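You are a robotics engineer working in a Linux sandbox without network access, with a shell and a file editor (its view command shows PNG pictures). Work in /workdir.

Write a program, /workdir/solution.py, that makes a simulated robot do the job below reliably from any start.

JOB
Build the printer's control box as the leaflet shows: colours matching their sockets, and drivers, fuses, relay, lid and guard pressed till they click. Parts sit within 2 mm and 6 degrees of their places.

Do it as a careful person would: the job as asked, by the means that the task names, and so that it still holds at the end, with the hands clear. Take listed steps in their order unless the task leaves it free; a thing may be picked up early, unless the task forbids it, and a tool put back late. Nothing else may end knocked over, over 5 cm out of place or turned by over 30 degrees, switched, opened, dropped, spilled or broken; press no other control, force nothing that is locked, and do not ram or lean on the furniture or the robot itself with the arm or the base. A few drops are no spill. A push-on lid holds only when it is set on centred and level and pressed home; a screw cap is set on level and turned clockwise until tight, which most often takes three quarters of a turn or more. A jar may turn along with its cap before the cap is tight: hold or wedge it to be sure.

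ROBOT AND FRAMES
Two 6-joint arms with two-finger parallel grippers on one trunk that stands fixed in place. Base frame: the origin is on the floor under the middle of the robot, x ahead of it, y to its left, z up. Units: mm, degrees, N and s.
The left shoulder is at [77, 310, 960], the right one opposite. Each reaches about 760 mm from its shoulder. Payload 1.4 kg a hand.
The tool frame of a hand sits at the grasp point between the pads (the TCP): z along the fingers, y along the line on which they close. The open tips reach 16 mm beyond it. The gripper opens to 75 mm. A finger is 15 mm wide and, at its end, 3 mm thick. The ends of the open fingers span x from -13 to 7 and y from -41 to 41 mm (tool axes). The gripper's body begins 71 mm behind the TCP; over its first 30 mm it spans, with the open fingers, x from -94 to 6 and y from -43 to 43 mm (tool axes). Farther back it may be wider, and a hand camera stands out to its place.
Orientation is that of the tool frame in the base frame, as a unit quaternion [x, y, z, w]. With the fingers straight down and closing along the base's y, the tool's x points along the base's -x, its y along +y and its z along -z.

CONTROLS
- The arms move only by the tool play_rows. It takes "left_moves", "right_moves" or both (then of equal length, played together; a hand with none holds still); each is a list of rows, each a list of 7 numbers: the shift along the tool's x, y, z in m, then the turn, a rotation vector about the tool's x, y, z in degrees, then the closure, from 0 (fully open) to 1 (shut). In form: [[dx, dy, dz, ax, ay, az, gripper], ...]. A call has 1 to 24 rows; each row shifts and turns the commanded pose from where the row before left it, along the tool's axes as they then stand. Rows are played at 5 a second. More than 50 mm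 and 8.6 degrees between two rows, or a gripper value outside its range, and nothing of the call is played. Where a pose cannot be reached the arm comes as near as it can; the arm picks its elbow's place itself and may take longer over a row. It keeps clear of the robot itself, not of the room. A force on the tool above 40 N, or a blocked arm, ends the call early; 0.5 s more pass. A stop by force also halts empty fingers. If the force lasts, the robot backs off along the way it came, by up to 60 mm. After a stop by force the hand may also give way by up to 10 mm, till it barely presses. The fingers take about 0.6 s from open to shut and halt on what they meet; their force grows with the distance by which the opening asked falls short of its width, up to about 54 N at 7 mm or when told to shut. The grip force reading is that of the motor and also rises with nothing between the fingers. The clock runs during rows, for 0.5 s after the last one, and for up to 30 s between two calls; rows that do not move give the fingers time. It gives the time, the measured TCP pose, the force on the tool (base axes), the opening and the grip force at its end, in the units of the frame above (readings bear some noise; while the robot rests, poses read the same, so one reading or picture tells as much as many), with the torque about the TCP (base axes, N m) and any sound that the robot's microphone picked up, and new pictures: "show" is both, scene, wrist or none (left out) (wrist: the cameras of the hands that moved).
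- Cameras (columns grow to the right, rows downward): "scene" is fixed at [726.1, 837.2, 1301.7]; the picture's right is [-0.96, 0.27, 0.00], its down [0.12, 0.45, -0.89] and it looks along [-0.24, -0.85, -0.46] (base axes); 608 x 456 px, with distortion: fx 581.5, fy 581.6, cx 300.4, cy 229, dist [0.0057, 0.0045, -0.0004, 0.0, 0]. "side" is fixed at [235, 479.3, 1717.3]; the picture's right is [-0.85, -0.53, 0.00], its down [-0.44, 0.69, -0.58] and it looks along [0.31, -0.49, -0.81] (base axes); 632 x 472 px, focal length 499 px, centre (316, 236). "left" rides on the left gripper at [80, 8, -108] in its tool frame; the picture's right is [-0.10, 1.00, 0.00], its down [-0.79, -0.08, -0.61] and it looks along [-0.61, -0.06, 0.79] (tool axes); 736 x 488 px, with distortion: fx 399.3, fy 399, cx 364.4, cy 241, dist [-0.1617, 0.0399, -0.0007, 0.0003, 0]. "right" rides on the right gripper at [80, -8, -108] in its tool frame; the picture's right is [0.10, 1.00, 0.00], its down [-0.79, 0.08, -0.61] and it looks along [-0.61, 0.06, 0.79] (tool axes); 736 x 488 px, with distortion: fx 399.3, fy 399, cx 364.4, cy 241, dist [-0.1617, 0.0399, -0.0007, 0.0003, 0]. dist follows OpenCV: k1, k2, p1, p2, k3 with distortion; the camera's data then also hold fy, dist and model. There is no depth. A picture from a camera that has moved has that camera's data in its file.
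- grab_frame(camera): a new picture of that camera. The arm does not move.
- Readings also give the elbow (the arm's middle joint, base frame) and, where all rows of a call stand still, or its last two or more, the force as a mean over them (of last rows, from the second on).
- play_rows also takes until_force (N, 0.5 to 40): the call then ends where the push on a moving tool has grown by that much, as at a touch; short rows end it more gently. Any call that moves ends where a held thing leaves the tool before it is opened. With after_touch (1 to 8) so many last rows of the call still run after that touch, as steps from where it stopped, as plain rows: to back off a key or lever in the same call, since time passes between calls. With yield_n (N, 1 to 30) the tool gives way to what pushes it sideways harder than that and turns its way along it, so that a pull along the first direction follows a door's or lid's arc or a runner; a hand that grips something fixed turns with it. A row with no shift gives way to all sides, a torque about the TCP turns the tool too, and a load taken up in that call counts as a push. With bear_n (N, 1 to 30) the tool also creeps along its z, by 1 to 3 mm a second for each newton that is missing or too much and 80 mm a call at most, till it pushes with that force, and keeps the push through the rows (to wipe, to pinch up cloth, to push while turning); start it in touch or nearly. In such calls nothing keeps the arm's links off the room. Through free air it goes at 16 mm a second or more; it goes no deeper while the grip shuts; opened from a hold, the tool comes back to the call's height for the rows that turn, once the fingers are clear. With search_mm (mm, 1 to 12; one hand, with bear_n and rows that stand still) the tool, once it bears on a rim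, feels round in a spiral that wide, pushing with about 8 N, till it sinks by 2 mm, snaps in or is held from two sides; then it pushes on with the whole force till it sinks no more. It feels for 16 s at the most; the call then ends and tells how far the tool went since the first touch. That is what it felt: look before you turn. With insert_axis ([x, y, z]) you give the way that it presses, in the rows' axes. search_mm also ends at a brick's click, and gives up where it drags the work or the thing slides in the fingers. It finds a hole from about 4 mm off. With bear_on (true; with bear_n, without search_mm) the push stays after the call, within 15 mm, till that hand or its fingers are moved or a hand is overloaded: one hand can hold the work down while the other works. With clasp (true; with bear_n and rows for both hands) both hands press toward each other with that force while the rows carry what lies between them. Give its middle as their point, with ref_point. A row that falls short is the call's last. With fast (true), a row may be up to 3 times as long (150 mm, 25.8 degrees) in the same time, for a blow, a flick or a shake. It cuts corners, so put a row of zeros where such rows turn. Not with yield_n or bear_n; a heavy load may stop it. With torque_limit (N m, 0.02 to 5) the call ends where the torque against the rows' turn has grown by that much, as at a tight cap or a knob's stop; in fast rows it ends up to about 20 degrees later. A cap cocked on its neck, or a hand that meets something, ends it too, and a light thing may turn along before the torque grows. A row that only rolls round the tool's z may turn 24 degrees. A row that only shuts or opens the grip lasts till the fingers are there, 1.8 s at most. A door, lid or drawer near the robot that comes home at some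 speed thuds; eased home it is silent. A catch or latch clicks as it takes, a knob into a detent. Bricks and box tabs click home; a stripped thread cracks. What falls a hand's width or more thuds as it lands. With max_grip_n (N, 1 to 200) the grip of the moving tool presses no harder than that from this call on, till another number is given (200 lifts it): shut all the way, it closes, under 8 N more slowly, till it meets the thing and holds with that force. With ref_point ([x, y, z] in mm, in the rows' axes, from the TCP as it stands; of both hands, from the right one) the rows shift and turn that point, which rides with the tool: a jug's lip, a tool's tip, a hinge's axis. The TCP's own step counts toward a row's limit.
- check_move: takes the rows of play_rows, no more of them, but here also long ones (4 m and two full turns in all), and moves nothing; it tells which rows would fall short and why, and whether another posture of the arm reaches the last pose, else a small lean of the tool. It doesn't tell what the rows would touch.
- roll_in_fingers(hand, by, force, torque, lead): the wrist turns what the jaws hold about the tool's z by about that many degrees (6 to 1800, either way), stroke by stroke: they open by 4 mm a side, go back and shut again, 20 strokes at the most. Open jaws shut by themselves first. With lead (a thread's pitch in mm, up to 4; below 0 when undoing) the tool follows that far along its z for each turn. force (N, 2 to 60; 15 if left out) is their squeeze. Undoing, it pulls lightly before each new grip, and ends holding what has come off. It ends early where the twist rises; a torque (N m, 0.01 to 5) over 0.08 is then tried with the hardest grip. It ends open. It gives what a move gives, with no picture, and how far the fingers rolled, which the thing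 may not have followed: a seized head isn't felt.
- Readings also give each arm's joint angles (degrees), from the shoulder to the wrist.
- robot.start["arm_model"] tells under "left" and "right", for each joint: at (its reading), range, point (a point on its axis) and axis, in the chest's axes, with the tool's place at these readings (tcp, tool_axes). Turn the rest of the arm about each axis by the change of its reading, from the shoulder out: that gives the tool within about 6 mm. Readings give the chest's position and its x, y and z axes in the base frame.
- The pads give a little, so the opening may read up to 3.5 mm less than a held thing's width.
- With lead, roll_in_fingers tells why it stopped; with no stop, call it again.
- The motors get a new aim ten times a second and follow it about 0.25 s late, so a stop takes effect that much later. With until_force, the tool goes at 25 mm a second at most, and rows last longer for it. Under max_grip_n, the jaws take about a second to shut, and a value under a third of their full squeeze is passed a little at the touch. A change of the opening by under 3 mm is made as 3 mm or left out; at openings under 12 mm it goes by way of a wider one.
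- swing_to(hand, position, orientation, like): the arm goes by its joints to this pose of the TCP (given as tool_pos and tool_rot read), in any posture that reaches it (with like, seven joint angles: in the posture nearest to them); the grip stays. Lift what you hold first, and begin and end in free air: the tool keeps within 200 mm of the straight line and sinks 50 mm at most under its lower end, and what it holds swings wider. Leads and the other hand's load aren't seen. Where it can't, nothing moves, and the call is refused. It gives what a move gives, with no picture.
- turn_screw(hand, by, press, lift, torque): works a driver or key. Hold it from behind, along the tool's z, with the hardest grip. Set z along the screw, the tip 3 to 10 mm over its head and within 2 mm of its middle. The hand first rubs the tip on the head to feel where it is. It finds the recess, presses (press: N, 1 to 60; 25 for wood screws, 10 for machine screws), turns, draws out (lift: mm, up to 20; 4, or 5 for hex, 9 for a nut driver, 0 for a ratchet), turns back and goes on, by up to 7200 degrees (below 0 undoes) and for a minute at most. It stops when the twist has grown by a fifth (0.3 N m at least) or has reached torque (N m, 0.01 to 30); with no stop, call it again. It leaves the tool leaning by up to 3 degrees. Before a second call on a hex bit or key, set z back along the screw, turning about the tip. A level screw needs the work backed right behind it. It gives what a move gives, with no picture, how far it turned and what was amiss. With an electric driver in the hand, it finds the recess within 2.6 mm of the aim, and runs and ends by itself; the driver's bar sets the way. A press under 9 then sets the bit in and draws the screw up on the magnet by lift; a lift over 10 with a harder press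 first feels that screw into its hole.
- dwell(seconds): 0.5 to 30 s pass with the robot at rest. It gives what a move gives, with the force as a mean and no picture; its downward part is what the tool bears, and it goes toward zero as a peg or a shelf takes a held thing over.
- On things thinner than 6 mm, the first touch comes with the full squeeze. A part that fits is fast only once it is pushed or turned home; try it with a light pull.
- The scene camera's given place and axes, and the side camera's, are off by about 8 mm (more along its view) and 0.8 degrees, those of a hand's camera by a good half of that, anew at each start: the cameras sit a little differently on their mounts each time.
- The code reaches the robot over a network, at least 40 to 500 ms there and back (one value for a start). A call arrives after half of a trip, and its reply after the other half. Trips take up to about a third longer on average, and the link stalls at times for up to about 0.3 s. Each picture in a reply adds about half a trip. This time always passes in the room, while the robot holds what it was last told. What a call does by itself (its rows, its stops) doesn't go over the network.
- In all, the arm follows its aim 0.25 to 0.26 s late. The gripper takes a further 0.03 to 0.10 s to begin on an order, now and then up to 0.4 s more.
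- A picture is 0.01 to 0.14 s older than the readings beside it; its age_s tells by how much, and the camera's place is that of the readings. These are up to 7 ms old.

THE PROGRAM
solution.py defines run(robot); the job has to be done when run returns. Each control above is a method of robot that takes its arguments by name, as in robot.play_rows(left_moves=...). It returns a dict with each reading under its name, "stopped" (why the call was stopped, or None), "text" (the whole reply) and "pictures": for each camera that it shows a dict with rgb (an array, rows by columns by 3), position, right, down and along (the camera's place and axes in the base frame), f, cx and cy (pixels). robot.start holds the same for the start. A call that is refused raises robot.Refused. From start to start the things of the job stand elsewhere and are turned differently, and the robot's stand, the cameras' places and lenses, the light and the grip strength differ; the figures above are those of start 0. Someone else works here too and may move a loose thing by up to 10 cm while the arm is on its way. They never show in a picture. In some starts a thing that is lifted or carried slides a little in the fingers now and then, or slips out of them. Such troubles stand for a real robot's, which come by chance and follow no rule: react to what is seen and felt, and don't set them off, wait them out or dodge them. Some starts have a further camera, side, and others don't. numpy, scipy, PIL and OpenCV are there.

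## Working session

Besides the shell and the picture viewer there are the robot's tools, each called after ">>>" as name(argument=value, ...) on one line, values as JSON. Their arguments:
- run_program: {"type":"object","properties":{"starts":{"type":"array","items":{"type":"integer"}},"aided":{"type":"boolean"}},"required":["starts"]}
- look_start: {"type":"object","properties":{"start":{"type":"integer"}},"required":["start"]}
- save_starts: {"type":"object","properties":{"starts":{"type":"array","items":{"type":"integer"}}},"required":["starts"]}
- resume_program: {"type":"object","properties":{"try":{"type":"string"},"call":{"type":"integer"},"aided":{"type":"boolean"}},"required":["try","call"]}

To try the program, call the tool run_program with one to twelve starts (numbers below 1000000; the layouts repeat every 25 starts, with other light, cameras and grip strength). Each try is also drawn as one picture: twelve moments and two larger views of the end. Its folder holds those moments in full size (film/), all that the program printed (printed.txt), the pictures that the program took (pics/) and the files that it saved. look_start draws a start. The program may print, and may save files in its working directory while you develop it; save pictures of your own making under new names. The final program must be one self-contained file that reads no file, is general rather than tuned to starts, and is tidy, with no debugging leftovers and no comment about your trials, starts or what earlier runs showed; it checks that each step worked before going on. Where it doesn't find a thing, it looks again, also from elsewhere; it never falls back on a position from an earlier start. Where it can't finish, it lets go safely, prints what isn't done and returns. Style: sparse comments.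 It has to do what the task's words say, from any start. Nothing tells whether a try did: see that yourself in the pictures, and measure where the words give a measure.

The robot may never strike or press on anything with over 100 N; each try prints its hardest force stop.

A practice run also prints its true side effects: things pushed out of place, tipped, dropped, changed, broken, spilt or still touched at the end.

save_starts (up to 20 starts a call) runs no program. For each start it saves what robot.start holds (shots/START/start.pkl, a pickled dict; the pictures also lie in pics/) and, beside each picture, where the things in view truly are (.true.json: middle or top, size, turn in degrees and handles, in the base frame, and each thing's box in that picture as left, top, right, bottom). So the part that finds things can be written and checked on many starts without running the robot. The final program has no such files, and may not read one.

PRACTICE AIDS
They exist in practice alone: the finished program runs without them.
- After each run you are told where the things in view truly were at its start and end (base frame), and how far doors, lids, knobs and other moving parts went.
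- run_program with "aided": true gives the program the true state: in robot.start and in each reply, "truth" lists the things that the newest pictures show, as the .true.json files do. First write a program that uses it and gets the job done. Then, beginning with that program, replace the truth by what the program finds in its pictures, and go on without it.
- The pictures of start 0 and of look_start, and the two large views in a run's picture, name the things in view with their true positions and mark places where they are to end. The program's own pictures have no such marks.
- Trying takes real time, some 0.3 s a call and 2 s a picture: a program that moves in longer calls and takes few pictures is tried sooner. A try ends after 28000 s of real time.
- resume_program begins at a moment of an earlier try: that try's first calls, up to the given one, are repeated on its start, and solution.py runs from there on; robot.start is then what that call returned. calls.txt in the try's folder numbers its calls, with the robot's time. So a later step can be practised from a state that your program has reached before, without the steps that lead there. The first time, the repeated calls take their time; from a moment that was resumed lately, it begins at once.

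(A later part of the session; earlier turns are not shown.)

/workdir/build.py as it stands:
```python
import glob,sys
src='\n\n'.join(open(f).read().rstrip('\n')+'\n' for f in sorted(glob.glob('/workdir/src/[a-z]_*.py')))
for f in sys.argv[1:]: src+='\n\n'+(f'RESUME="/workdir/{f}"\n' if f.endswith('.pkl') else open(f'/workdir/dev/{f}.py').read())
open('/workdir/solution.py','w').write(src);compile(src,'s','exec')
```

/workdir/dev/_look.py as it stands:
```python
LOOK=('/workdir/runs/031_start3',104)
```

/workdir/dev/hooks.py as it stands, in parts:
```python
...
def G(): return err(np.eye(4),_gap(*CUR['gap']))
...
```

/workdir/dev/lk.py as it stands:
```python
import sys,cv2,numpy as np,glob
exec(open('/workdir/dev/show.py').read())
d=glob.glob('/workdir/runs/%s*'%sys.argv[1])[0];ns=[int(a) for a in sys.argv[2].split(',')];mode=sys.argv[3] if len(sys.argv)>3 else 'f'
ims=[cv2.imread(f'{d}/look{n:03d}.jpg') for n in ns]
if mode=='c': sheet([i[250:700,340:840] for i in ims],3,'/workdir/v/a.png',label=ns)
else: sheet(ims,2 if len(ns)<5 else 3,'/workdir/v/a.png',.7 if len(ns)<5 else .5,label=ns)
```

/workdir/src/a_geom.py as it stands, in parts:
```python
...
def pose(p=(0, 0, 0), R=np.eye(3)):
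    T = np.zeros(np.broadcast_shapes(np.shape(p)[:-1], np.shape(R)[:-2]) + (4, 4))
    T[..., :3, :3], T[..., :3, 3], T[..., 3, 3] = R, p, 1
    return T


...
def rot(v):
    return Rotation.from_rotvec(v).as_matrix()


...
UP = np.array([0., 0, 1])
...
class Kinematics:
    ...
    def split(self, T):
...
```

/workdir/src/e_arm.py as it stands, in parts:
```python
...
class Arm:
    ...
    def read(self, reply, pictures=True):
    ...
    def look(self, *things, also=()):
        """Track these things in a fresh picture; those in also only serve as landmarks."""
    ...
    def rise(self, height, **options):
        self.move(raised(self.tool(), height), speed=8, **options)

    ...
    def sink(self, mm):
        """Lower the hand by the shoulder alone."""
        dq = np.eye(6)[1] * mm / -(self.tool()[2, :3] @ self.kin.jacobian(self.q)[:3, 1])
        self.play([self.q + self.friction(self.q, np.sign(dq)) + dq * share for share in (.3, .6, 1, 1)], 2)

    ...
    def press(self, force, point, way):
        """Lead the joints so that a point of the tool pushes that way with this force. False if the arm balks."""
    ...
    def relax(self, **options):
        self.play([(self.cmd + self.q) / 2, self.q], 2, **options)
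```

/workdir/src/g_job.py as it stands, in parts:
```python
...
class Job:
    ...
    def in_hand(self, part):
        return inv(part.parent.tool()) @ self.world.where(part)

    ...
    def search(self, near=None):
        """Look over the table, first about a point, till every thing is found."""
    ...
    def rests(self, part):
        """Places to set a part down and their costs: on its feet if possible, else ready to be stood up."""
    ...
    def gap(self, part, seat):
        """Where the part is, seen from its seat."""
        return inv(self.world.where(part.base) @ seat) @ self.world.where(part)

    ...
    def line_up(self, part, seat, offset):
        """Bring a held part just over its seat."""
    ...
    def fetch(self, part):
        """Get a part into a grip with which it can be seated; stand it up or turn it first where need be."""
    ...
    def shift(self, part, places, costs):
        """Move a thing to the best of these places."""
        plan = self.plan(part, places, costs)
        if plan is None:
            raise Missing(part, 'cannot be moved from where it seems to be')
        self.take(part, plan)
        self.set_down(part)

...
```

```bash
cd /workdir; sed -n 405,470p runs/031_start3/log.txt | cut -c1-200; rm -f v/a.png; python dev/lk.py 031_start3 164,167
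```

```text
1135.2   look142 l red fuse 0.79,s0 n51
1138.2   look143 l red fuse 0.77,s0 n49
1142.4   creep True 3
1147.3 DROPPED red fuse [417. 372. 797.] 0.0
1147.3 TROUBLE test drop
1154.1   look144 l 
1157.8   look145 l 
1157.8   ident red fuse [420. 373. 764.] lead 15 0.81 c0.79 n59 s1 yaw 86 up [0. 0. 1.] cpu 2.2
1157.8 SEARCHED 8s cpu 3
1157.8 PLAN red fuse left w 6.3 tilt 5 5 [-10.  38. 102.  39.  91. -14.] [35. 40. 95. 44. 94. 28.] to [369.  66. 764.] yaw 84 up 1.00 cpu 0.0
1163.5   look146 l red fuse 0.83,s0 n51
1166.6   look147 l red fuse 0.78,s0 n50
1169.5   look148 l red fuse 0.76,s0 n49
1180.6   creep True 8
1185.1   look149 l red fuse 0.72,s0 n26
1185.1  took red fuse 5.3 [ 0.13  0.05  0.08 -0.33  0.01 -0.12]
1190.0   look150 l red fuse 0.72,s0 n26
1190.0       + board 0.61,s3 n446
1192.8   look151 l red fuse 0.71,s0 n23
1192.8       + board 0.64,s3 n391
1198.9   creep True 4
1199.6   look152 l red fuse 0.72,s0 n23
1199.6       + board 0.61,s1 n423
1199.6  lined red fuse (0, 0) [-1.1  -2.4  11.95  0.19  0.26  0.21]
1201.6   sink [ 0.05 -0.47  8.06] [-2.49  0.93  2.29]
1203.1   press 3 7.86 [ 0.17 -0.54] [-1.2   0.58  5.1 ]
1204.7   press 7 8.14 [ 0.39 -0.49] [-1.46  0.16  9.18]
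1206.3   press 11 6.41 [0.7  1.06] [-0.5  -0.12 11.76]
1207.8    >> ['heard: snap']
1207.8   press 15 3.38 [1.34 1.46] [-0.28 -0.71 16.08]
1213.7   look153 l board 0.61,s1 n494; red fuse 0.78,s5 n46
1213.7 HOME red fuse [-0.18 -0.28  0.18  0.27 -0.09  0.08]
1213.7 PLAN yellow fuse left w 6.3 tilt 5 6 [ -8.  50.  79.  49.  92. -12.] [37. 42. 92. 46. 94. 30.] to [367.  48. 765.] yaw 84 up 1.00 cpu 0.0
1219.0   look154 l yellow fuse 0.83,s1 n51
1222.1   look155 l yellow fuse 0.90,s1 n50
1225.0   look156 l yellow fuse 0.76,s2 n49
1230.0   creep True 3
1234.7   look157 l yellow fuse 0.60,s0 n25
1234.7  took yellow fuse 5.5 [ 0.04  0.28  0.32  0.15 -0.06 -0.07]
1238.4 DROPPED yellow fuse [472. 240. 830.] 0.0
1238.4 TROUBLE test drop
1244.5   look158 l 
1248.4   look159 l 
1248.4   ident yellow fuse [439. 366. 764.] lead 14 0.81 c0.90 n60 s0 yaw 120 up [1.  0.  0.1] cpu 2.0
1248.4 SEARCHED 8s cpu 3
1248.4 PLAN yellow fuse None 2 cpu 0.0
1248.4 PLAN yellow fuse left w 19.0 tilt -30 54 [  6.  62.  70.  70. 116. -50.] [ 22.  33. 121.  10.  40. -65.] to [367.  48. 765.] yaw 83 up 1.00 cpu 0.0
1256.1   look160 l yellow fuse 0.96,s2 n44
1259.2   look161 l yellow fuse 0.96,s1 n44
1262.2   look162 l yellow fuse 0.91,s1 n52
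1270.0   creep True 5
1274.5   look163 l yellow fuse 0.88,s1 n20
1274.5  took yellow fuse 17.9 [-0.41  0.    0.76  0.01  0.43 -0.  ]
1281.5   look164 l yellow fuse 0.42,s0/0.78,s0 n27
1281.5       + board NO 0.45,s2/0.45,s1/0.38,s1 n137
1281.5 TROUBLE the board is not where it was
1300.2   look165 r 
1303.8   look166 r 
1303.8   ident case [370.  11. 765.] lead 422 0.57 c0.80 n1456 s27 yaw -97 up [ 0. -0.  1.] cpu 18.7
1303.8 SEARCHED 18s cpu 19
1303.8 PLAN yellow fuse None 2 cpu 0.0
1303.8 PLAN yellow fuse left w 19.0 tilt 1 53 [-24.   1. 108.  75.  92.  -4.] [ 22.  33. 121.  10.  41. -66.] to [367.  48. 763.] yaw 83 up 1.00 cpu 0.0
1303.8  took yellow fuse 17.9 [-0.  0.  0.  0.  0.  0.]
1337.0   look167 l yellow fuse 0.79,s0 n20
1337.0       + board NO 0.46,s5/0.46,s4/0.27,s1 n142
1337.0 TROUBLE the board is not where it was
```

View /workdir/v/a.png

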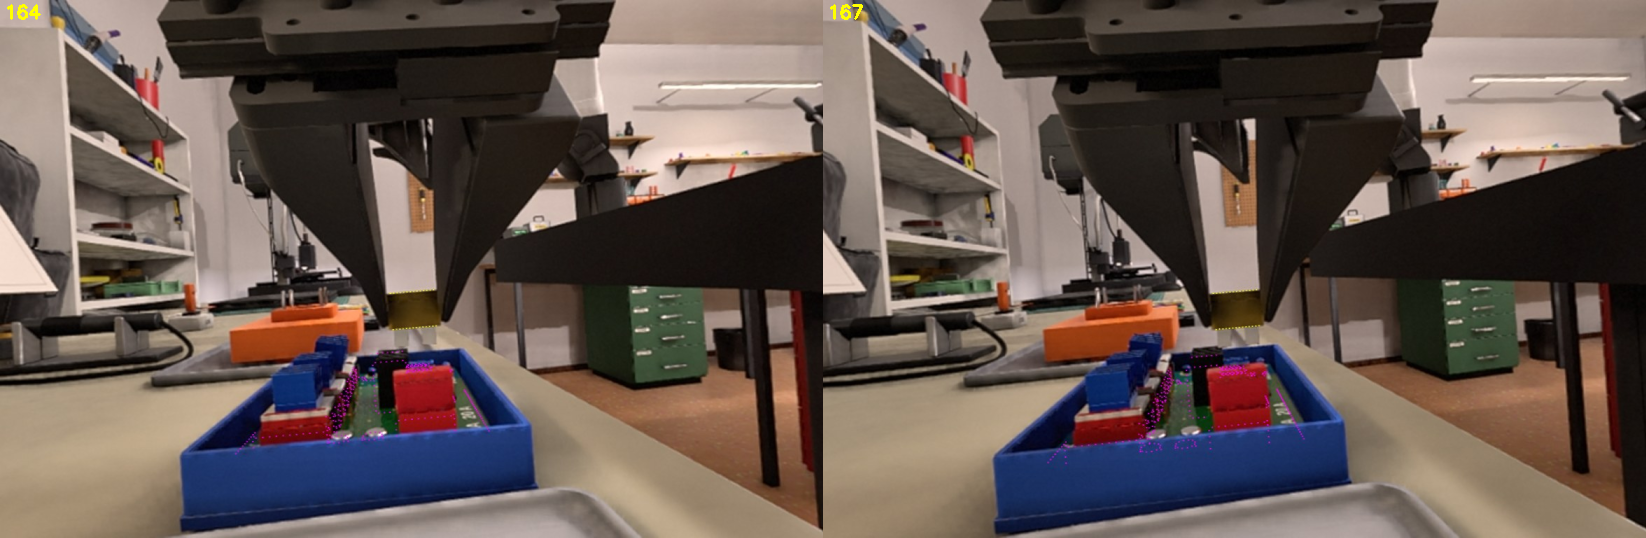

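```bash
cd /workdir; sed -n 176,262p runs/031_start3/log.txt | cut -c1-170; rm -f v/a.png; python dev/lk.py 031_start3 105,106,107,108,140,141 c
```

```text
 538.5 DROPPED driver 3 [411.  26. 834.] 0.0
 538.5 TROUBLE test drop
 544.4   look079 l 
 548.4   look080 l 
 548.4   ident driver 3 [482. 150. 765.] lead 47 0.79 c0.62 n153 s1 yaw 56 up [ 1.  -0.  -0.2] cpu 4.4
 548.4 SEARCHED 8s cpu 5
 548.4 PLAN driver 3 None 1 cpu 0.0
 548.4 PLAN driver 3 None 22272 cpu 0.0
 548.4 TROUBLE the driver 3 cannot be moved from where it seems to be
 558.3   look081 l 
 561.9   look082 l 
 561.9   ident driver 3 [482. 150. 765.] lead 47 0.77 c0.63 n152 s1 yaw 55 up [ 1.   0.  -0.1] cpu 5.0
 561.9 SEARCHED 7s cpu 5
 561.9 PLAN driver 3 None 1 cpu 0.0
 561.9 PLAN driver 3 left w 13 tilt 42 -39 [ 31.  49.  86.  45. 133.  84.] [ 48.  37. 124.  24. 130. -87.] to [369. 172. 756.] yaw -135 up 0.95 cpu 0.2
 572.8   look083 l driver 3 0.76,s2 n193
 575.9   look084 l driver 3 0.80,s3 n196
 578.8   look085 l driver 3 0.68,s4 n191
 591.8   creep True 9
 594.9 TROUBLE the driver 3 is not where it was
 603.9   look086 l 
 607.5   look087 l 
 607.5   ident driver 3 [482. 150. 765.] lead 46 0.79 c0.61 n154 s0 yaw 56 up [ 1.  -0.  -0.1] cpu 5.3
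 607.5 SEARCHED 9s cpu 6
 607.5 PLAN driver 3 None 1 cpu 0.0
 607.5 PLAN driver 3 left w 13 tilt 8 -0 [17. 51. 78. 52. 99. 72.] [15. 53. 76. 55. 91. -0.] to [474. 186. 761.] yaw -15 up 0.00 cpu 0.1
 618.4   look088 l driver 3 0.73,s2 n181
 621.5   look089 l driver 3 0.68,s1 n186
 624.6   look090 l driver 3 0.71,s6 n187
 634.8   creep True 7
 637.9 TROUBLE the driver 3 is not where it was
 646.5   look091 l 
 650.1   look092 l 
 650.1   ident driver 3 [483. 150. 765.] lead 50 0.78 c0.62 n154 s1 yaw 56 up [ 1.  -0.  -0.1] cpu 5.0
 650.1 SEARCHED 9s cpu 5
 650.1 PLAN driver 3 None 1 cpu 0.0
 650.1 PLAN driver 3 left w 13 tilt -23 57 [ 33.  51.  87.  45. 115. -92.] [ 43.  26. 141.  -8. 146.  60.] to [369. 173. 756.] yaw -150 up 0.95 cpu 0.1
 662.2   look093 l driver 3 0.91,s3 n100
 665.4   look094 l driver 3 0.88,s0 n108
 668.5   look095 l driver 3 0.85,s1 n108
 678.6   creep True 7
 683.1   look096 l driver 3 0.75,s32 n84
 683.1  took driver 3 11.7 [-0.93  0.2  -2.69  0.56  0.24 -0.17]
 692.1   look097 l driver 3 0.68,s1 n83
 696.9   creep True 1
 698.6   sink [-159.35  -55.05   -9.53] [-2.16  0.56  3.96]
 704.6   look098 l driver 3 0.84,s2 n167
 704.6  set driver 3 [-1.19 -2.35 -2.19 -0.33 17.99 -0.94]
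 704.6 PLAN driver 3 left w 12 tilt 6 5 [ 24.  31. 113.  35.  88. -37.] [38. 52. 72. 55. 94. 30.] to [401.  11. 765.] yaw -97 up 1.00 cpu 0.0
 711.5   look099 l driver 3 0.72,s10 n181
 714.7   look100 l driver 3 0.73,s3 n184
 717.7   look101 l driver 3 0.78,s0 n184
 727.5   creep True 7
 732.0   look102 l driver 3 0.75,s1 n107
 732.0  took driver 3 11.0 [-0.03  0.5   0.95  0.04  0.03  0.06]
 736.7   look103 l driver 3 0.67,s0 n112
 736.7       + board 0.62,s2 n625
 739.7   look104 l driver 3 0.68,s0 n108
 739.7       + board 0.62,s2 n582
 756.7   creep True 12
 757.4   look105 l driver 3 0.73,s0 n109
 757.4       + board 0.59,s2 n595
 767.2   creep True 7
 768.0   look106 l driver 3 0.73,s0 n111
 768.0       + board 0.62,s1 n589
 768.0  lined driver 3 (0, 0) [ 1.33  2.95 12.89 -0.83 -0.84  0.24]
 769.9   sink [-0.37  0.67  7.25] [-3.45  1.99  2.24]
 771.5   press 3 7.19 [-0.83  0.44] [-0.1  -0.59  4.04]
 773.1   press 7 5.84 [-0.85  1.2 ] [-0.71 -0.38  8.15]
 774.7   press 11 5.87 [-1.13  1.14] [ 0.33 -0.89 14.36]
 776.3   press 15 6.12 [-1.23  0.72] [ 0.55 -1.03 18.28]
 777.8   press 18 6.16 [-1.62  0.53] [ 0.51 -1.43 21.84]
 779.4   press 21 6.06 [-2.16  0.24] [-1.33 -0.6  24.28]
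 781.0   press 24 4.64 [-3.22 -1.47] [-1.73 -0.37 27.41]
 782.5   press 27 1.08 [-4.28 -3.38] [-0.86 -0.89 29.17]
 785.1   look107 l driver 3 0.64,s0 n90
 785.1       + board 0.28,s13/0.28,s15/0.55,s10 n607
 789.3   look108 l case 0.20,s1/0.40,s16/0.73,s9 n264; board 0.62,s2 n604
 793.4   look109 l driver 3 0.68,s0 n120
 793.4       + board 0.60,s2 n611
 809.4   creep True 10
 810.2   look110 l driver 3 0.68,s0 n112
 810.2       + board 0.62,s4 n589
 813.2   creep True 2
 813.9   look111 l driver 3 0.72,s0 n113
 813.9       + board 0.60,s1 n582
 813.9  lined driver 3 (0, 0) [ 1.37  2.45 12.15 -0.58 -0.43  0.25]
```

View /workdir/v/a.png

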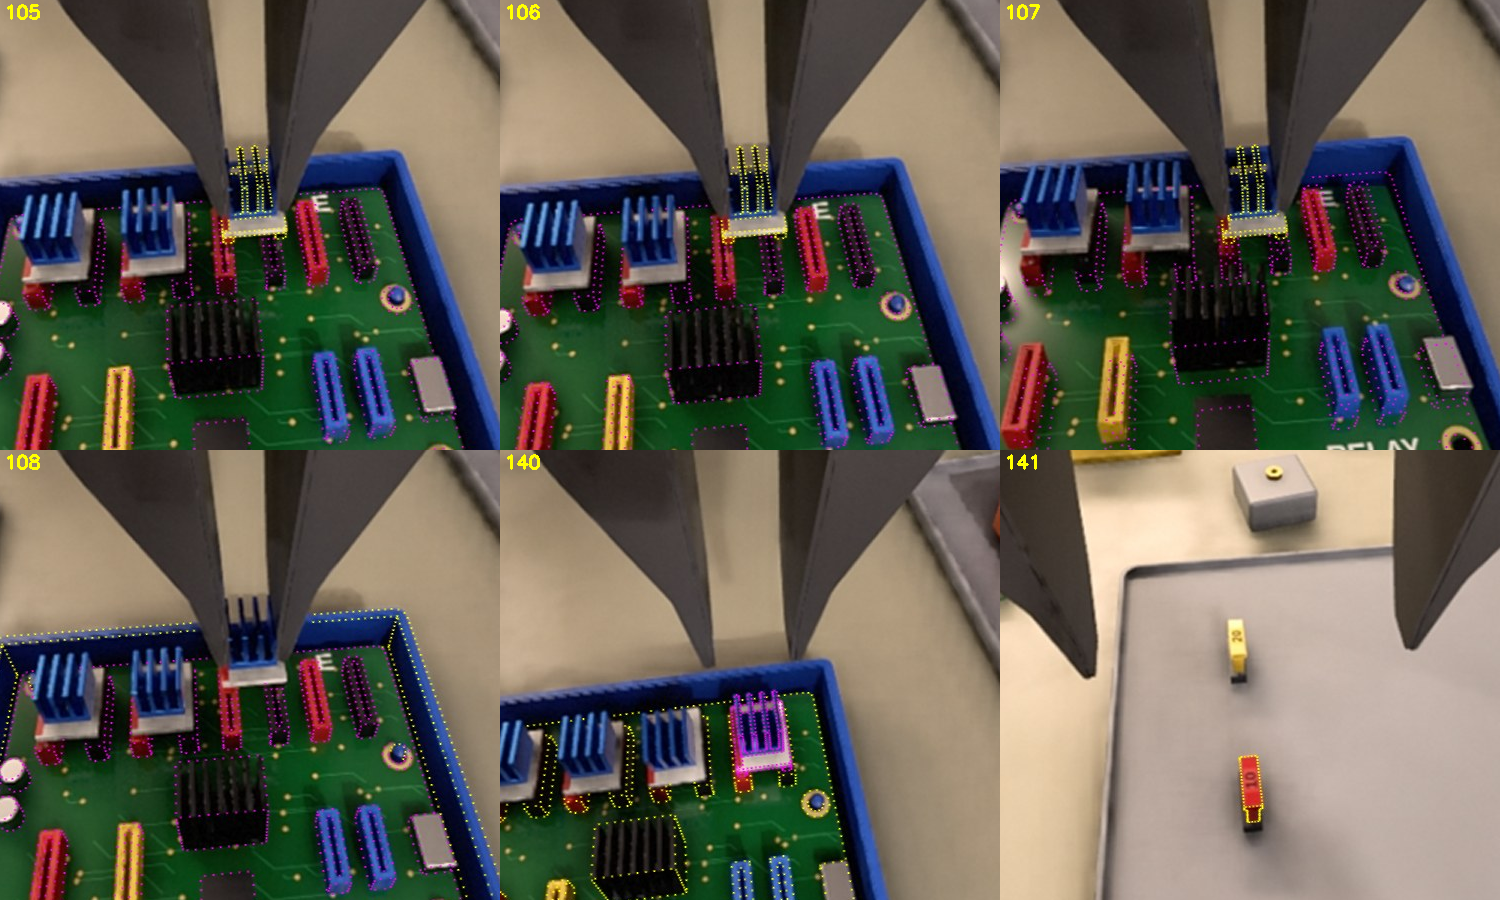

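```bash
cd /workdir; cat > dev/t48.py <<'E'
import sys,re,glob
part=sys.argv[1]
for d in sorted(sum([glob.glob('runs/%s_*'%r) for r in sys.argv[2:]],[])):
    try: L=open(d+'/log.txt').read().split('\n')
    except: continue
    cur=None
    for l in L:
        if ' lined ' in l:
            if cur: print(cur)
            cur=(d[5:]+' '+l.split('lined')[1].split('[')[0]) if part in l else None
        elif cur is not None:
            m=re.search(r'press (\S+) (\S+) \[(.*?)\]',l)
            if m: cur+=' %s:%.1f(%s)'%(m[1],float(m[2]),','.join('%.1f'%float(v) for v in m[3].split()))
            elif 'heard' in l: cur+=' SNAP'
            elif 'HOME' in l or 'PLAN' in l: print(cur);cur=None
    if cur: print(cur)
E
python dev/t48.py 'driver 3' 029 030 031; python dev/t48.py 'driver' 029 031 | grep "start3 "
```

```text
029_start1  driver 3 (0, 0)  3:4.6(-0.1,-0.4) 7:3.5(-0.8,-0.4) 11:1.8(-1.1,-0.6) SNAP 15:-1.8(-1.3,-0.6)
029_start19  driver 3 (0, 0)  3:6.0(-0.1,0.3) 7:4.6(-0.5,-0.0) 11:2.2(-0.6,0.8) 15:2.0(-1.3,0.6) SNAP 18:-1.1(-1.8,-0.6)
029_start2  driver 3 (0, 0)  3:6.0(0.7,-0.7) 7:4.7(0.6,-1.8) 11:3.6(0.9,-1.7) 15:1.0(0.9,-1.9) 18:0.6(0.8,-2.4) SNAP 21:-1.2(-0.2,-4.3)
029_start20  driver 3 (0, 0)  3:4.7(-0.5,-0.2) 7:3.8(-0.6,-0.5) 11:1.8(-1.0,-1.0) SNAP 15:-1.4(-1.2,-1.1)
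029_start21  driver 3 (0, 0)  3:4.6(-0.5,-0.2) 7:3.2(-0.6,-0.5) 11:1.0(-0.8,-1.1) SNAP 15:-1.3(-0.8,-1.2)
029_start22  driver 3 (0, 0)  3:4.7(0.0,-0.1) 7:3.9(0.2,-0.3) 11:2.8(-0.3,-0.4) 15:0.6(-0.2,-0.1) SNAP 18:-2.1(-0.7,-1.5)
029_start23  driver 3 (0, 0)  3:5.5(-0.8,-0.2) 7:4.4(-1.1,-0.7) 11:3.1(-1.2,-1.2) 15:1.2(-0.9,-0.8) 18:-0.1(-1.2,-1.1) 21:-1.6(-2.6,-2.7) SNAP 24:-3.3(-3.3,-4.1)
029_start24  driver 3 (0, 0)  3:5.7(-0.3,0.4) 7:3.8(-0.4,1.3) 11:3.4(-0.8,0.8) 15:3.0(-0.9,0.4) SNAP 18:-0.4(-1.6,-1.1)
029_start3  driver 3 (0, 0)  3:7.1(0.0,0.7) 7:5.9(-0.6,0.7) 11:5.5(-1.0,0.1) 15:3.8(-1.1,1.3) SNAP 18:0.9(-1.6,-0.1)
029_start4  driver 3 (0, 0)  3:4.4(0.4,-0.2) 7:3.3(-0.0,-0.2) 11:1.9(0.1,-0.3) SNAP 15:-1.9(-0.2,-0.8)
030_start14  driver 3 (0, 0)  3:6.3(-0.5,0.2) 7:4.6(-0.9,0.2) 11:3.4(-1.3,0.1) 15:2.4(-1.8,-0.1) SNAP 18:-0.8(-2.3,-0.0)
030_start21  driver 3 (0, 0)  3:5.0(-0.4,-0.9) 7:3.5(-0.5,-0.8) 11:1.3(-0.5,-1.1) SNAP 15:-1.8(-0.6,-1.4)
030_start23  driver 3 (0, 0) 
030_start23  driver 3 (0, 0)  3:4.5(-1.3,-1.2) 7:3.6(-1.5,-1.2) 11:2.1(-1.6,-1.5) SNAP 15:-0.9(-1.9,-1.8)
030_start4  driver 3 (0, 0)  3:6.0(-0.0,-1.3) 7:4.7(0.1,-1.9) 11:4.3(0.2,-2.5) 15:3.6(0.2,-2.6) SNAP 18:-2.1(0.1,-2.2)
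031_start3  driver 3 (0, 0)  3:7.2(-0.8,0.4) 7:5.8(-0.8,1.2) 11:5.9(-1.1,1.1) 15:6.1(-1.2,0.7) 18:6.2(-1.6,0.5) 21:6.1(-2.2,0.2) 24:4.6(-3.2,-1.5) 27:1.1(-4.3,-3.4)
031_start3  driver 3 (0, 0)  3:6.4(0.4,1.7) 7:6.6(-0.0,1.7) 11:6.8(-0.7,1.5) 15:7.1(-0.9,1.3) 18:7.3(-1.1,1.1) 21:7.2(-1.3,1.1) 24:5.4(-2.5,-0.8) 27:2.2(-4.0,-2.6)
031_start3  driver 3 (0, 0)  3:8.3(0.5,0.8) 7:8.6(-0.1,0.2) 11:8.8(-0.6,0.1) 15:9.1(-0.9,0.2) 18:8.9(-1.4,-0.4) 21:9.2(-1.3,-0.2) 24:8.1(-2.4,-1.8) 27:4.2(-3.8,-4.1)
031_start3  driver 3 (0, 1)  3:6.4(-0.4,1.9) 7:6.6(-0.6,1.6) 11:6.7(-1.1,1.5) 15:7.0(-1.4,1.1) 18:7.2(-1.7,0.9) 21:7.4(-1.9,0.8) 24:6.5(-2.5,-0.3) 27:2.0(-4.5,-3.0)
031_start3  driver 3 (0, -1)  3:8.0(-0.1,-0.3) 7:7.1(-0.2,0.2) 11:6.8(-0.6,0.3) 15:7.0(-1.0,0.1) 18:7.1(-1.3,0.1) 21:6.7(-2.1,-1.1) 24:5.6(-3.1,-2.1) 27:2.1(-4.3,-4.0) 3:10.9(-0.8,-1.5) 7:10.4(-1.1,-1.8) 11:9.6(-1.7,-2.5) 15:9.6(-2.3,-2.9) 18:9.3(-2.9,-3.6) 21:8.4(-4.1,-4.8) 24:5.2(-5.7,-6.5) 27:3.4(-6.4,-7.6)
031_start9  driver 3 (0, 0)  3:6.3(0.1,0.1) 7:5.4(-0.1,-0.1) 11:4.1(0.3,0.7) 15:3.2(0.4,0.4) 18:2.9(0.1,0.1) SNAP 21:-0.4(-0.4,-1.5)
029_start3  driver 1 (0, 0)  3:6.2(-1.0,-1.2) 7:6.0(-1.4,-1.2) 11:6.1(-1.9,-1.3) SNAP 15:1.0(-1.9,-1.1)
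029_start3  driver 2 (0, 0)  3:6.6(-0.8,0.2) 7:5.2(-1.0,-0.1) 11:4.5(-1.5,-0.3) 15:3.8(-1.9,-0.6) 18:3.6(-1.8,-0.6) SNAP 21:0.9(-2.5,-1.0)
029_start3  driver 3 (0, 0)  3:7.1(0.0,0.7) 7:5.9(-0.6,0.7) 11:5.5(-1.0,0.1) 15:3.8(-1.1,1.3) SNAP 18:0.9(-1.6,-0.1)
029_start3  driver 4 (0, 0)  3:5.9(-0.3,0.1) 7:3.8(-0.3,0.2) 11:2.9(-0.4,-0.4) SNAP 15:-0.6(-1.2,-1.8)
031_start3  driver 1 (0, 0)  3:7.4(-0.4,0.2) 7:7.7(-0.8,0.1) 11:7.6(-1.3,0.2) SNAP 15:2.3(-1.4,-1.3)
031_start3  driver 2 (0, 0)  3:6.5(-0.6,-0.3) 7:5.3(-1.0,-0.5) 11:4.9(-1.4,-0.6) 15:3.7(-2.0,-0.6) 18:3.5(-2.1,-0.7) SNAP 21:0.8(-2.2,-1.2)
031_start3  driver 3 (0, 0)  3:7.2(-0.8,0.4) 7:5.8(-0.8,1.2) 11:5.9(-1.1,1.1) 15:6.1(-1.2,0.7) 18:6.2(-1.6,0.5) 21:6.1(-2.2,0.2) 24:4.6(-3.2,-1.5) 27:1.1(-4.3,-3.4)
031_start3  driver 3 (0, 0)  3:6.4(0.4,1.7) 7:6.6(-0.0,1.7) 11:6.8(-0.7,1.5) 15:7.1(-0.9,1.3) 18:7.3(-1.1,1.1) 21:7.2(-1.3,1.1) 24:5.4(-2.5,-0.8) 27:2.2(-4.0,-2.6)
031_start3  driver 3 (0, 0)  3:8.3(0.5,0.8) 7:8.6(-0.1,0.2) 11:8.8(-0.6,0.1) 15:9.1(-0.9,0.2) 18:8.9(-1.4,-0.4) 21:9.2(-1.3,-0.2) 24:8.1(-2.4,-1.8) 27:4.2(-3.8,-4.1)
031_start3  driver 3 (0, 1)  3:6.4(-0.4,1.9) 7:6.6(-0.6,1.6) 11:6.7(-1.1,1.5) 15:7.0(-1.4,1.1) 18:7.2(-1.7,0.9) 21:7.4(-1.9,0.8) 24:6.5(-2.5,-0.3) 27:2.0(-4.5,-3.0)
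031_start3  driver 3 (0, -1)  3:8.0(-0.1,-0.3) 7:7.1(-0.2,0.2) 11:6.8(-0.6,0.3) 15:7.0(-1.0,0.1) 18:7.1(-1.3,0.1) 21:6.7(-2.1,-1.1) 24:5.6(-3.1,-2.1) 27:2.1(-4.3,-4.0) 3:10.9(-0.8,-1.5) 7:10.4(-1.1,-1.8) 11:9.6(-1.7,-2.5) 15:9.6(-2.3,-2.9) 18:9.3(-2.9,-3.6) 21:8.4(-4.1,-4.8) 24:5.2(-5.7,-6.5) 27:3.4(-6.4,-7.6)
031_start3  driver 4 (0, 0)  3:4.3(-0.2,0.7) 7:3.6(-0.4,0.6) 11:2.5(-1.1,-0.1) 15:2.1(-1.5,-0.9) SNAP 18:-0.7(-2.2,-1.8)
```

```bash
cd /workdir; ls runs/031_start3 | grep -v "look\|state" ; ls runs/032* | grep -v "look\|state"; cat runs/032*/log.txt | cut -c1-150 | head -120; cat dev/tr.py
```

```text
calls.txt
film
film.png
log.txt
nudges.pkl
pics
printed.txt
solution.py
calls.txt
film
film.png
log.txt
nudges.pkl
pics
printed.txt
solution.py
 741.5 PLAN driver 3 left w 11.8 tilt 6 6 [38. 51. 70. 57. 94. 31.] [38. 52. 72. 54. 94. 30.] to [401.  12. 764.] yaw -97 up 1.00 cpu 0.0
 741.5  took driver 3 11.0 [ 0. -0. -0.  0.  0.  0.]
 743.7   look000 l driver 3 0.68,s0 n105
 743.7       + board 0.57,s2 n628
 747.2   creep True 2
 747.9   look001 l driver 3 0.73,s0 n105
 747.9       + board 0.59,s1 n604
 747.9  lined driver 3 (0, -2) [ 1.23  0.03 12.56 -0.2  -0.27  0.1 ]
 750.0   sink [-0.07 -1.78  7.91] [-1.84  1.74  2.12]
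 751.5   press 3 7.49 [-0.64 -1.99] [ 0.49 -0.22  3.49]
 753.1   press 7 7.09 [-1.44 -1.76] [ 1.22 -0.53  9.7 ]
 754.6   press 9 7.11 [-1.69 -1.81] [ 0.73 -0.24 12.18]
 756.9   look002 l driver 3 0.63,s0 n88; board 0.57,s1 n608
 761.7   look003 l driver 3 0.68,s0 n94
 761.7       + board 0.36,s12/0.37,s9/0.60,s3 n618
 761.7   creep False 0
 761.7  lined driver 3 (0, -1.3) [-0.07 -1.74  6.89 -4.87  0.17  0.11]
 764.9   sink [-0.62 -1.85  6.63] [-0.81  0.73  0.66]
 766.5   press 3 2.86 [-0.56 -2.08] [ 1.07 -0.33  3.15]
 768.0   press 7 2.82 [-1.1  -1.65] [-0.1 -0.1  9.3]
 769.6   press 9 2.88 [-1.42 -1.74] [-0.22  0.1  11.62]
 771.7   look004 l driver 3 0.63,s0 n88; board NO 0.39,s12/0.39,s14/0.42,s2 n612
 778.0   look005 l driver 3 0.63,s0 n102
 778.0       + board 0.42,s16/0.47,s25/0.61,s3 n618
 778.0   creep False 0
 782.7   look006 l driver 3 0.64,s0 n96
 782.7       + board 0.36,s25/0.37,s23/0.58,s4 n624
 782.7   creep False 0
 787.0   look007 l driver 3 0.62,s0 n95
 787.0       + board 0.37,s29/0.40,s36/0.59,s3 n648
 787.0   creep False 0
 791.5   look008 l driver 3 0.69,s0 n98
 791.5       + board NO 0.18,s8/0.23,s12/0.37,s32 n649
def trial(job):
    p=job.todo[0];job.fetch(p);arm=p.parent
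    for off in [(0,-2),(0,-1.3),(.8,0),(-.8,0),(0,2)]:
        job.line_up(p,p.seat,off);arm.sink(job.gap(p,p.seat)[2,3]-p.depth+1)
        for f in (3,7,9): arm.press(f,job.in_hand(p)[:3,3],-UP)
        arm.relax();arm.look(p,p.base);print(off,G());arm.rise(8)
    job.todo=[]
```

```bash
cd /workdir; cat dev/mk.py dev/fromlook.py; cat > dev/tr.py <<'E'
def trial(job):
    p=job.todo[0];arm=p.parent
    job.shift(p,*job.rests(p))
    job.fetch(p);arm=p.parent
    for off in [(0,0),(0,-1)]:
        job.line_up(p,p.seat,off);arm.clicked=False;arm.sink(job.gap(p,p.seat)[2,3]-p.depth+1)
        for f in (3,7,11,15,18,21):
            arm.press(f,job.in_hand(p)[:3,3],-UP)
            if arm.clicked: break
        arm.relax();arm.look(p,p.base);print(off,G(),arm.clicked)
        if arm.clicked: break
        arm.rise(8)
    job.todo=[]
E
python dev/mk.py 031_start3 104 tr
```

```text
# python dev/mk.py RUN LOOK [extra dev files]
import sys,glob,pickle,subprocess
d=glob.glob('/workdir/runs/%s'%sys.argv[1])[0];n=int(sys.argv[2]);fh=open(d+'/looks.pkl','rb')
for _ in range(n+1): l=pickle.load(fh)
st=max(f for f in glob.glob(d+'/state_*.pkl') if int(f.split('state_')[1][:3])<=l['call'])
open('/workdir/dev/_look.py','w').write('LOOK=(%r,%d)\n'%(d,n))
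subprocess.run(['python','/workdir/build.py','show','hooks',st.replace('/workdir/',''),'_look','fromlook',*sys.argv[3:]]);print('call',l['call'],st)
def before(job):
    fh=open(LOOK[0]+'/looks.pkl','rb')
    for _ in range(LOOK[1]+1): l=pickle.load(fh)
    w=job.world;w.x=l['x'].copy();w.P=l['P'].astype(float);w.P=(w.P+w.P.T)/2;a=job.left if l['hand']=='left' else job.right
    for b in job.arms: b.read(job.robot.start,False);b.seen_at=b.q
    a.q=l['q'];a.lash=min((-1,0,1),key=lambda k:(setattr(a,'lash',k),np.abs(w.where(a)-l['tool']).max())[1])
    by={t.name:t for t in w.things};by.update(left=job.left,right=job.right)
    for t in w.things:
        if t.name=='tray': continue
        if t.name not in l['things']: t.T=t.parent=None;continue
        T,p=l['things'][t.name];t.parent=by.get(p);t.T=T if p is None else inv(l['cam'] if p in('left','right') else l['things'][p][0])@T
        if p in('left','right'): t.plan=Plan(a,None,a.width+.8,a.width+18,None);a.closure=1
    if not job.load(a): a.closure=1-a.width/75
    job.parked=set();job.busy=a;job.robot.n=l['call']
    for b in job.arms: b.sync()
    if 'trial' in globals(): trial(job)
call 258 /workdir/runs/031_start3/state_175_driver3.pkl
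```

>>> resume_program(try="031_start3", call=258)

```text
start 3: the program crashed; ended at 826 s after 44 calls; force stops 0; side effects: cb driver1 is still touched; picture: runs/033_start3/film.png
truly, at the start (base frame, mm): controller case middle [398.0, 9.0, 761.0], turned 15.0 degrees; main board middle [431.0, 188.0, 765.0], turned -92.0 degrees; case fan middle [376.0, -298.0, 759.0], turned -92.0 degrees; stepper driver middle [402.0, 329.0, 765.0], turned -92.0 degrees; stepper driver middle [400.0, 287.0, 765.0], turned -92.0 degrees; stepper driver middle [467.0, 327.0, 765.0], turned -92.0 degrees; stepper driver middle [465.0, 285.0, 765.0], turned -92.0 degrees; blade fuse middle [404.0, 377.0, 764.0], turned -92.0 degrees; blade fuse middle [469.0, 374.0, 764.0], turned -92.0 degrees; relay middle [481.0, -391.0, 762.0], turned 153.0 degrees; case lid middle [426.0, -184.0, 781.0], turned -92.0 degrees; fan guard middle [478.0, -287.0, 758.0], turned 19.0 degrees; board tray middle [429.0, 266.0, 755.0], turned -92.0 degrees; brass insert middle [580.0, 340.0, 772.0], slid to 0.0 (shut 0.0, open 3.0); lid tray middle [418.0, -262.0, 754.0], turned -92.0 degrees; sensor block middle [580.0, 340.0, 761.0], turned -82.0 degrees
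truly, at the end (base frame, mm): controller case middle [372.0, 29.0, 761.0], turned -96.0 degrees; main board middle [373.0, 28.0, 788.0], turned -98.0 degrees; case fan middle [376.0, -298.0, 759.0], turned -92.0 degrees; stepper driver middle [400.0, 61.0, 790.0], turned -98.0 degrees; stepper driver middle [393.0, 14.0, 788.0], turned -97.0 degrees; stepper driver middle [396.0, 38.0, 788.0], turned -98.0 degrees; stepper driver middle [465.0, 285.0, 765.0], turned -92.0 degrees; blade fuse middle [404.0, 377.0, 764.0], turned -92.0 degrees; blade fuse middle [469.0, 374.0, 764.0], turned -92.0 degrees; relay middle [481.0, -391.0, 762.0], turned 153.0 degrees; case lid middle [426.0, -184.0, 781.0], turned -92.0 degrees; fan guard middle [478.0, -287.0, 758.0], turned 19.0 degrees; board tray middle [429.0, 266.0, 755.0], turned -92.0 degrees; lid tray middle [418.0, -262.0, 754.0], turned -92.0 degrees; red lead middle [433.0, -520.0, 752.0]; green lead middle [433.0, -588.0, 752.0]
truly, parts that move: brass insert slides from 0 (shut) to 3 (open) mm: 0 at the start, 0 to 0 on the way, 0 at the end
(0, 0) [-0.1  -0.2   3.87  7.81 -2.74  0.41] False
Traceback (most recent call last):
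  File "solution.py", line 2021, in run
    if 'before' in globals(): before(job)
                              ~~~~~~^^^^^
  File "solution.py", line 2059, in before
    if 'trial' in globals(): trial(job)
                             ~~~~~^^^^^
  File "solution.py", line 2067, in trial
    job.line_up(p,p.seat,off);arm.clicked=False;arm.sink(job.gap(p,p.seat)[2,3]-p.depth+1)
    ~~~~~~~~~~~^^^^^^^^^^^^^^
  File "solution.py", line 1960, in new
    t=CUR.get('t',0);c=time.process_time();r=old(self,*a,**k);CUR['dt']=CUR.get('t',0)-t;CUR['cpu']=time.process_time()-c;fn(self,r,*a,**k);return r
                                             ~~~^^^^^^^^^^^^^
  File "solution.py", line 1672, in line_up
    there = arm.creep(goal(-1.2), self.in_hand(part)[:3, 3], (.5, .35, 2.5), degrees, 6.2)
  File "solution.py", line 1960, in new
    t=CUR.get('t',0);c=time.process_time();r=old(self,*a,**k);CUR['dt']=CUR.get('t',0)-t;CUR['cpu']=time.process_time()-c;fn(self,r,*a,**k);return r
                                             ~~~^^^^^^^^^^^^^
  File "solution.py", line 1003, in creep
    raise Trouble('a pose is out of reach')
<run_path>.Trouble: a pose is out of reach
```

```bash
cd /workdir; cat runs/033_start3/log.txt | cut -c1-170; rm -f v/a.png; python dev/lk.py 033_start3 1,2,5,7,8,9 c
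```

```text
 741.5 PLAN driver 3 left w 11.8 tilt 6 6 [38. 51. 70. 57. 94. 31.] [ 12.  47.  85.  49.  86. -63.] to [479. 228. 754.] yaw -165 up 1.00 cpu 0.0
 741.5  took driver 3 11.0 [ 0. -0. -0.  0.  0.  0.]
 748.7   look000 l driver 3 0.72,s0 n113
 751.6   creep True 0
 753.4   sink  [-0.64  0.07  2.33]
 759.5   look001 l driver 3 0.77,s1 n184
 759.5  set driver 3 [ 4.18 -0.85  0.3  -0.95 -0.84 -0.56]
 759.5 PLAN driver 3 left w 12 tilt 5 5 [ 13.  47.  84.  51.  86. -63.] [38. 52. 72. 55. 94. 31.] to [401.  12. 764.] yaw -97 up 1.00 cpu 0.0
 762.7   look002 l driver 3 0.73,s1 n181
 765.9   look003 l driver 3 0.74,s0 n183
 769.1   look004 l driver 3 0.72,s1 n184
 782.0   creep True 9
 786.9   look005 l driver 3 0.71,s1 n112
 786.9  took driver 3 11.0 [-0.13  0.39 -0.35 -0.07  0.24 -0.06]
 792.2   look006 l driver 3 0.70,s0 n114
 792.2       + board 0.60,s2 n655
 795.0   look007 l driver 3 0.68,s0 n115
 795.0       + board 0.57,s0 n629
 804.2   creep True 6
 804.9   look008 l driver 3 0.67,s0 n116
 804.9       + board 0.61,s1 n592
 804.9   creep True 0
 805.9   look009 l driver 3 0.65,s0 n119
 805.9       + board 0.61,s0 n592
 805.9  lined driver 3 (0, 0) [ 1.76  2.1  12.58 -0.34 -0.25  0.15]
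 807.8   sink [-0.25  0.3   7.06] [-1.54  1.15  2.85]
 809.3   press 3 6.31 [-0.78  0.05] [ 1.55 -1.4   5.54]
 810.9   press 7 6.29 [-0.97  0.05] [ 0.41 -0.48  7.24]
 812.5   press 11 5.15 [-1.18  0.8 ] [ 0.89 -0.91 12.03]
 814.0   press 15 4.84 [-1.19  0.34] [ 0.95 -1.19 18.33]
 815.6   press 18 4.78 [-1.52  0.18] [-0.62  0.15 20.4 ]
 817.1   press 21 3.81 [-2.31 -0.72] [ 0.22 -0.24 23.22]
 819.3   look010 l driver 3 0.57,s0 n103; board 0.15,s1/0.21,s7/0.55,s10 n590
 825.7   look011 l driver 3 0.62,s0 n98
 825.7       + board 0.17,s14/0.20,s20/0.58,s25 n612
```

View /workdir/v/a.png

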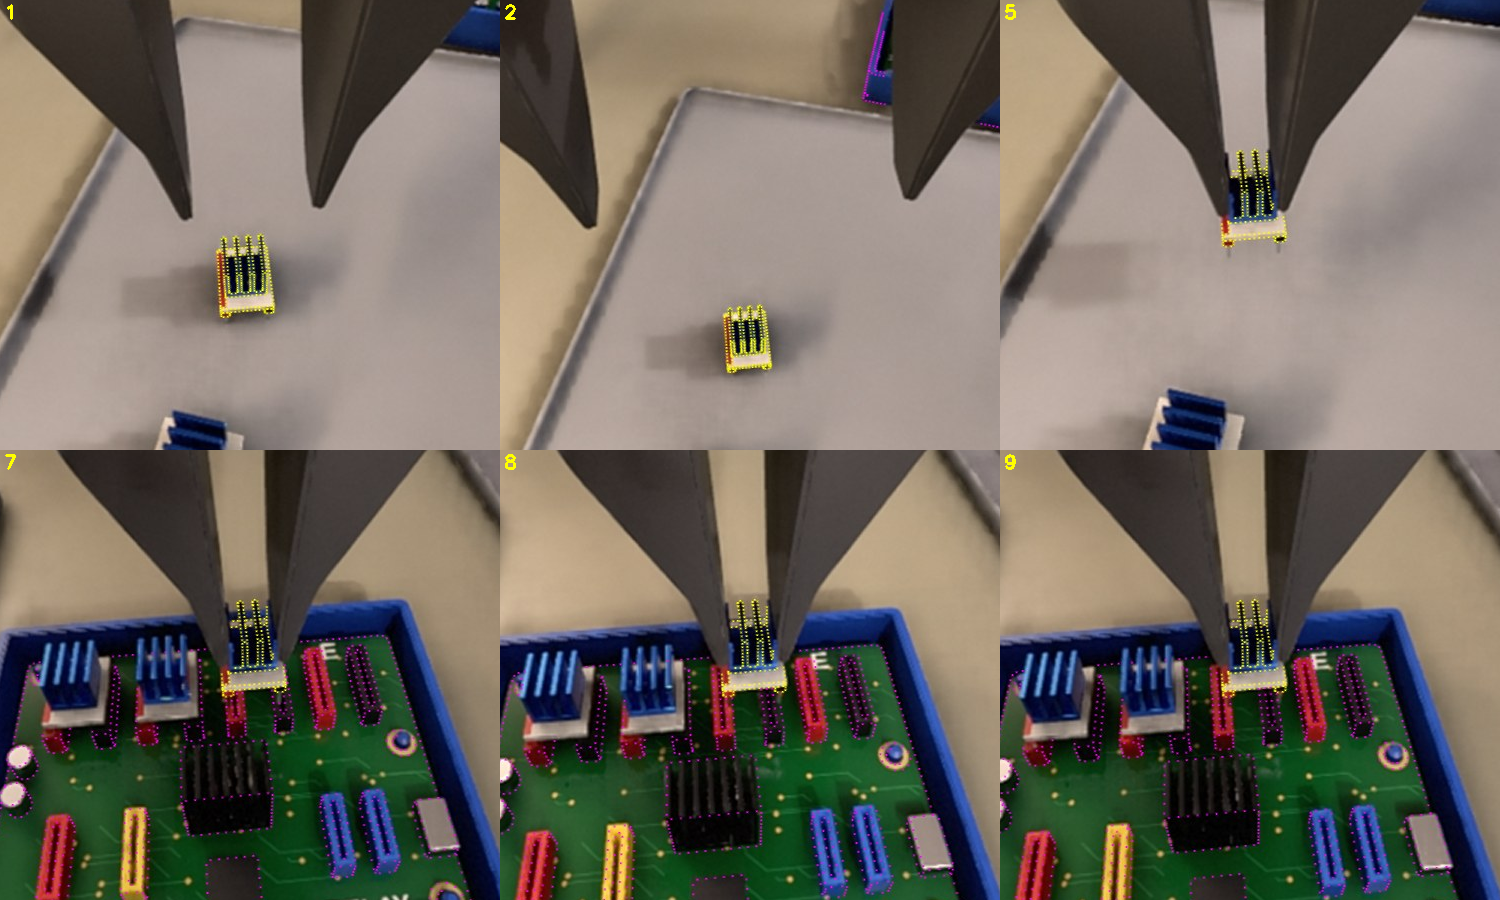

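```bash
cd /workdir; cat > dev/tr.py <<'E'
def trial(job):
    p=job.todo[0];arm=p.parent
    p.lean=pose((.1,.3,0),rot(np.radians([-4.1,1.35,0])))
    job.todo=job.todo[:2]
E
python dev/mk.py 031_start3 104 tr
```

```text
call 258 /workdir/runs/031_start3/state_175_driver3.pkl
```

>>> resume_program(try="031_start3", call=258)

```text
start 3: the program ran to its end; ended at 837 s after 51 calls; force stops 0; side effects: none; picture: runs/034_start3/film.png
truly, at the start (base frame, mm): controller case middle [398.0, 9.0, 761.0], turned 15.0 degrees; main board middle [431.0, 188.0, 765.0], turned -92.0 degrees; case fan middle [376.0, -298.0, 759.0], turned -92.0 degrees; stepper driver middle [402.0, 329.0, 765.0], turned -92.0 degrees; stepper driver middle [400.0, 287.0, 765.0], turned -92.0 degrees; stepper driver middle [467.0, 327.0, 765.0], turned -92.0 degrees; stepper driver middle [465.0, 285.0, 765.0], turned -92.0 degrees; blade fuse middle [404.0, 377.0, 764.0], turned -92.0 degrees; blade fuse middle [469.0, 374.0, 764.0], turned -92.0 degrees; relay middle [481.0, -391.0, 762.0], turned 153.0 degrees; case lid middle [426.0, -184.0, 781.0], turned -92.0 degrees; fan guard middle [478.0, -287.0, 758.0], turned 19.0 degrees; board tray middle [429.0, 266.0, 755.0], turned -92.0 degrees; brass insert middle [580.0, 340.0, 772.0], slid to 0.0 (shut 0.0, open 3.0); lid tray middle [418.0, -262.0, 754.0], turned -92.0 degrees; sensor block middle [580.0, 340.0, 761.0], turned -82.0 degrees
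truly, at the end (base frame, mm): controller case middle [373.0, 29.0, 761.0], turned -96.0 degrees; main board middle [372.0, 30.0, 772.0], turned -96.0 degrees; case fan middle [376.0, -298.0, 759.0], turned -92.0 degrees; stepper driver middle [397.0, 63.0, 776.0], turned -96.0 degrees; stepper driver middle [392.0, 15.0, 776.0], turned -96.0 degrees; stepper driver middle [395.0, 39.0, 776.0], turned -96.0 degrees; stepper driver middle [390.0, -8.0, 776.0], turned -96.0 degrees; blade fuse middle [404.0, 377.0, 764.0], turned -92.0 degrees; blade fuse middle [469.0, 374.0, 764.0], turned -92.0 degrees; relay middle [481.0, -391.0, 762.0], turned 153.0 degrees; case lid middle [426.0, -184.0, 781.0], turned -92.0 degrees; fan guard middle [478.0, -287.0, 758.0], turned 19.0 degrees; lid tray middle [418.0, -262.0, 754.0], turned -92.0 degrees; red lead middle [433.0, -520.0, 752.0]; board tray middle [429.0, 266.0, 755.0], turned -92.0 degrees; green lead middle [433.0, -588.0, 752.0]
truly, parts that move: brass insert slides from 0 (shut) to 3 (open) mm: 0 at the start, 0 to 0 on the way, 0 at the end
The control box is built.
t 836.7
```

```bash
cd /workdir; cat runs/034_start3/log.txt | cut -c1-170
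```

```text
 741.5 PLAN driver 3 left w 11.8 tilt 6 1 [38. 51. 70. 57. 94. 31.] [38. 57. 63. 63. 93. 30.] to [401.  11. 764.] yaw -97 up 1.00 cpu 0.0
 741.5  took driver 3 11.0 [ 0. -0. -0.  0.  0.  0.]
 744.1   look000 l driver 3 0.71,s0 n99
 744.1       + board 0.61,s1 n624
 746.1   creep True 1
 746.9   look001 l driver 3 0.71,s0 n105
 746.9       + board 0.60,s1 n600
 746.9  lined driver 3 (0, 0) [ 0.94  2.13 12.43 -4.16  1.72  0.12]
 748.9   sink [-0.59  0.33  6.95] [-3.47  2.55  2.14]
 750.4   press 3 7.01 [-0.45  0.04] [ 0.42 -0.27  4.48]
 752.0   press 7 5.98 [-1.03 -0.07] [ 1.28 -0.98  7.46]
 753.6   press 11 5.04 [-1.03  0.27] [ 1.33 -0.04 12.02]
 755.2   press 15 3.85 [-1.46 -0.06] [ 3.1  -2.46 18.9 ]
 756.7    >> ['heard: snap']
 756.7   press 18 1.34 [-2.11 -1.12] [ 1.91 -0.83 19.64]
 762.6   look002 l board 0.61,s0 n627; driver 3 0.71,s1 n164
 762.6 HOME driver 3 [ 0.18  0.09  0.06 -0.06 -0.16  0.07]
 762.6 PLAN driver 4 left w 12 tilt 14 6 [ 3. 40. 97. 32. 91. -1.] [42. 57. 62. 61. 97. 33.] to [399. -13. 764.] yaw -97 up 0.99 cpu 0.0
 769.4   look003 l driver 4 0.75,s0 n185
 772.5   look004 l driver 4 0.83,s0 n181
 775.6   look005 l driver 4 0.80,s2 n182
 780.7   creep True 3
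 785.2   look006 l driver 4 0.77,s0 n122
 785.2  took driver 4 11.0 [ 0.   -0.31 -0.39 -0.25 -0.03  0.02]
 790.5   look007 l driver 4 0.71,s0 n124
 790.5       + board 0.65,s0 n484
 793.4   look008 l driver 4 0.71,s0 n122
 793.4       + board 0.64,s0 n469
 805.7   creep True 8
 806.5   look009 l driver 4 0.72,s0 n121
 806.5       + board 0.63,s2 n458
 809.4   creep True 2
 810.2   look010 l driver 4 0.70,s0 n121
 810.2       + board 0.63,s1 n448
 813.1   creep True 2
 813.8   look011 l driver 4 0.73,s0 n119
 813.8       + board 0.62,s0 n454
 813.8  lined driver 4 (0, 0) [ 1.54  2.34 12.16 -8.29  3.05  0.28]
 815.8   sink [-0.05  0.64  6.65] [-1.2   1.13  1.92]
 817.4   press 3 6.23 [-0.34  0.72] [ 0.54 -0.12  3.42]
 818.9   press 7 3.73 [-0.66  0.6 ] [ 2.25 -1.86  9.28]
 820.5   press 11 1.78 [-0.58 -0.54] [ 2.15 -1.13 14.19]
 822.0   press 15 1.86 [-0.66 -1.51] [ 1.98 -0.63 17.15]
 823.6    >> ['heard: snap']
 823.6   press 18 -0.96 [-1.34 -2.8 ] [ 2.62 -0.99 20.17]
 829.5   look012 l board 0.62,s0 n456; driver 4 0.69,s1 n156
 829.5 HOME driver 4 [ 0.15  0.14  0.09 -0.12 -0.11  0.04]
```

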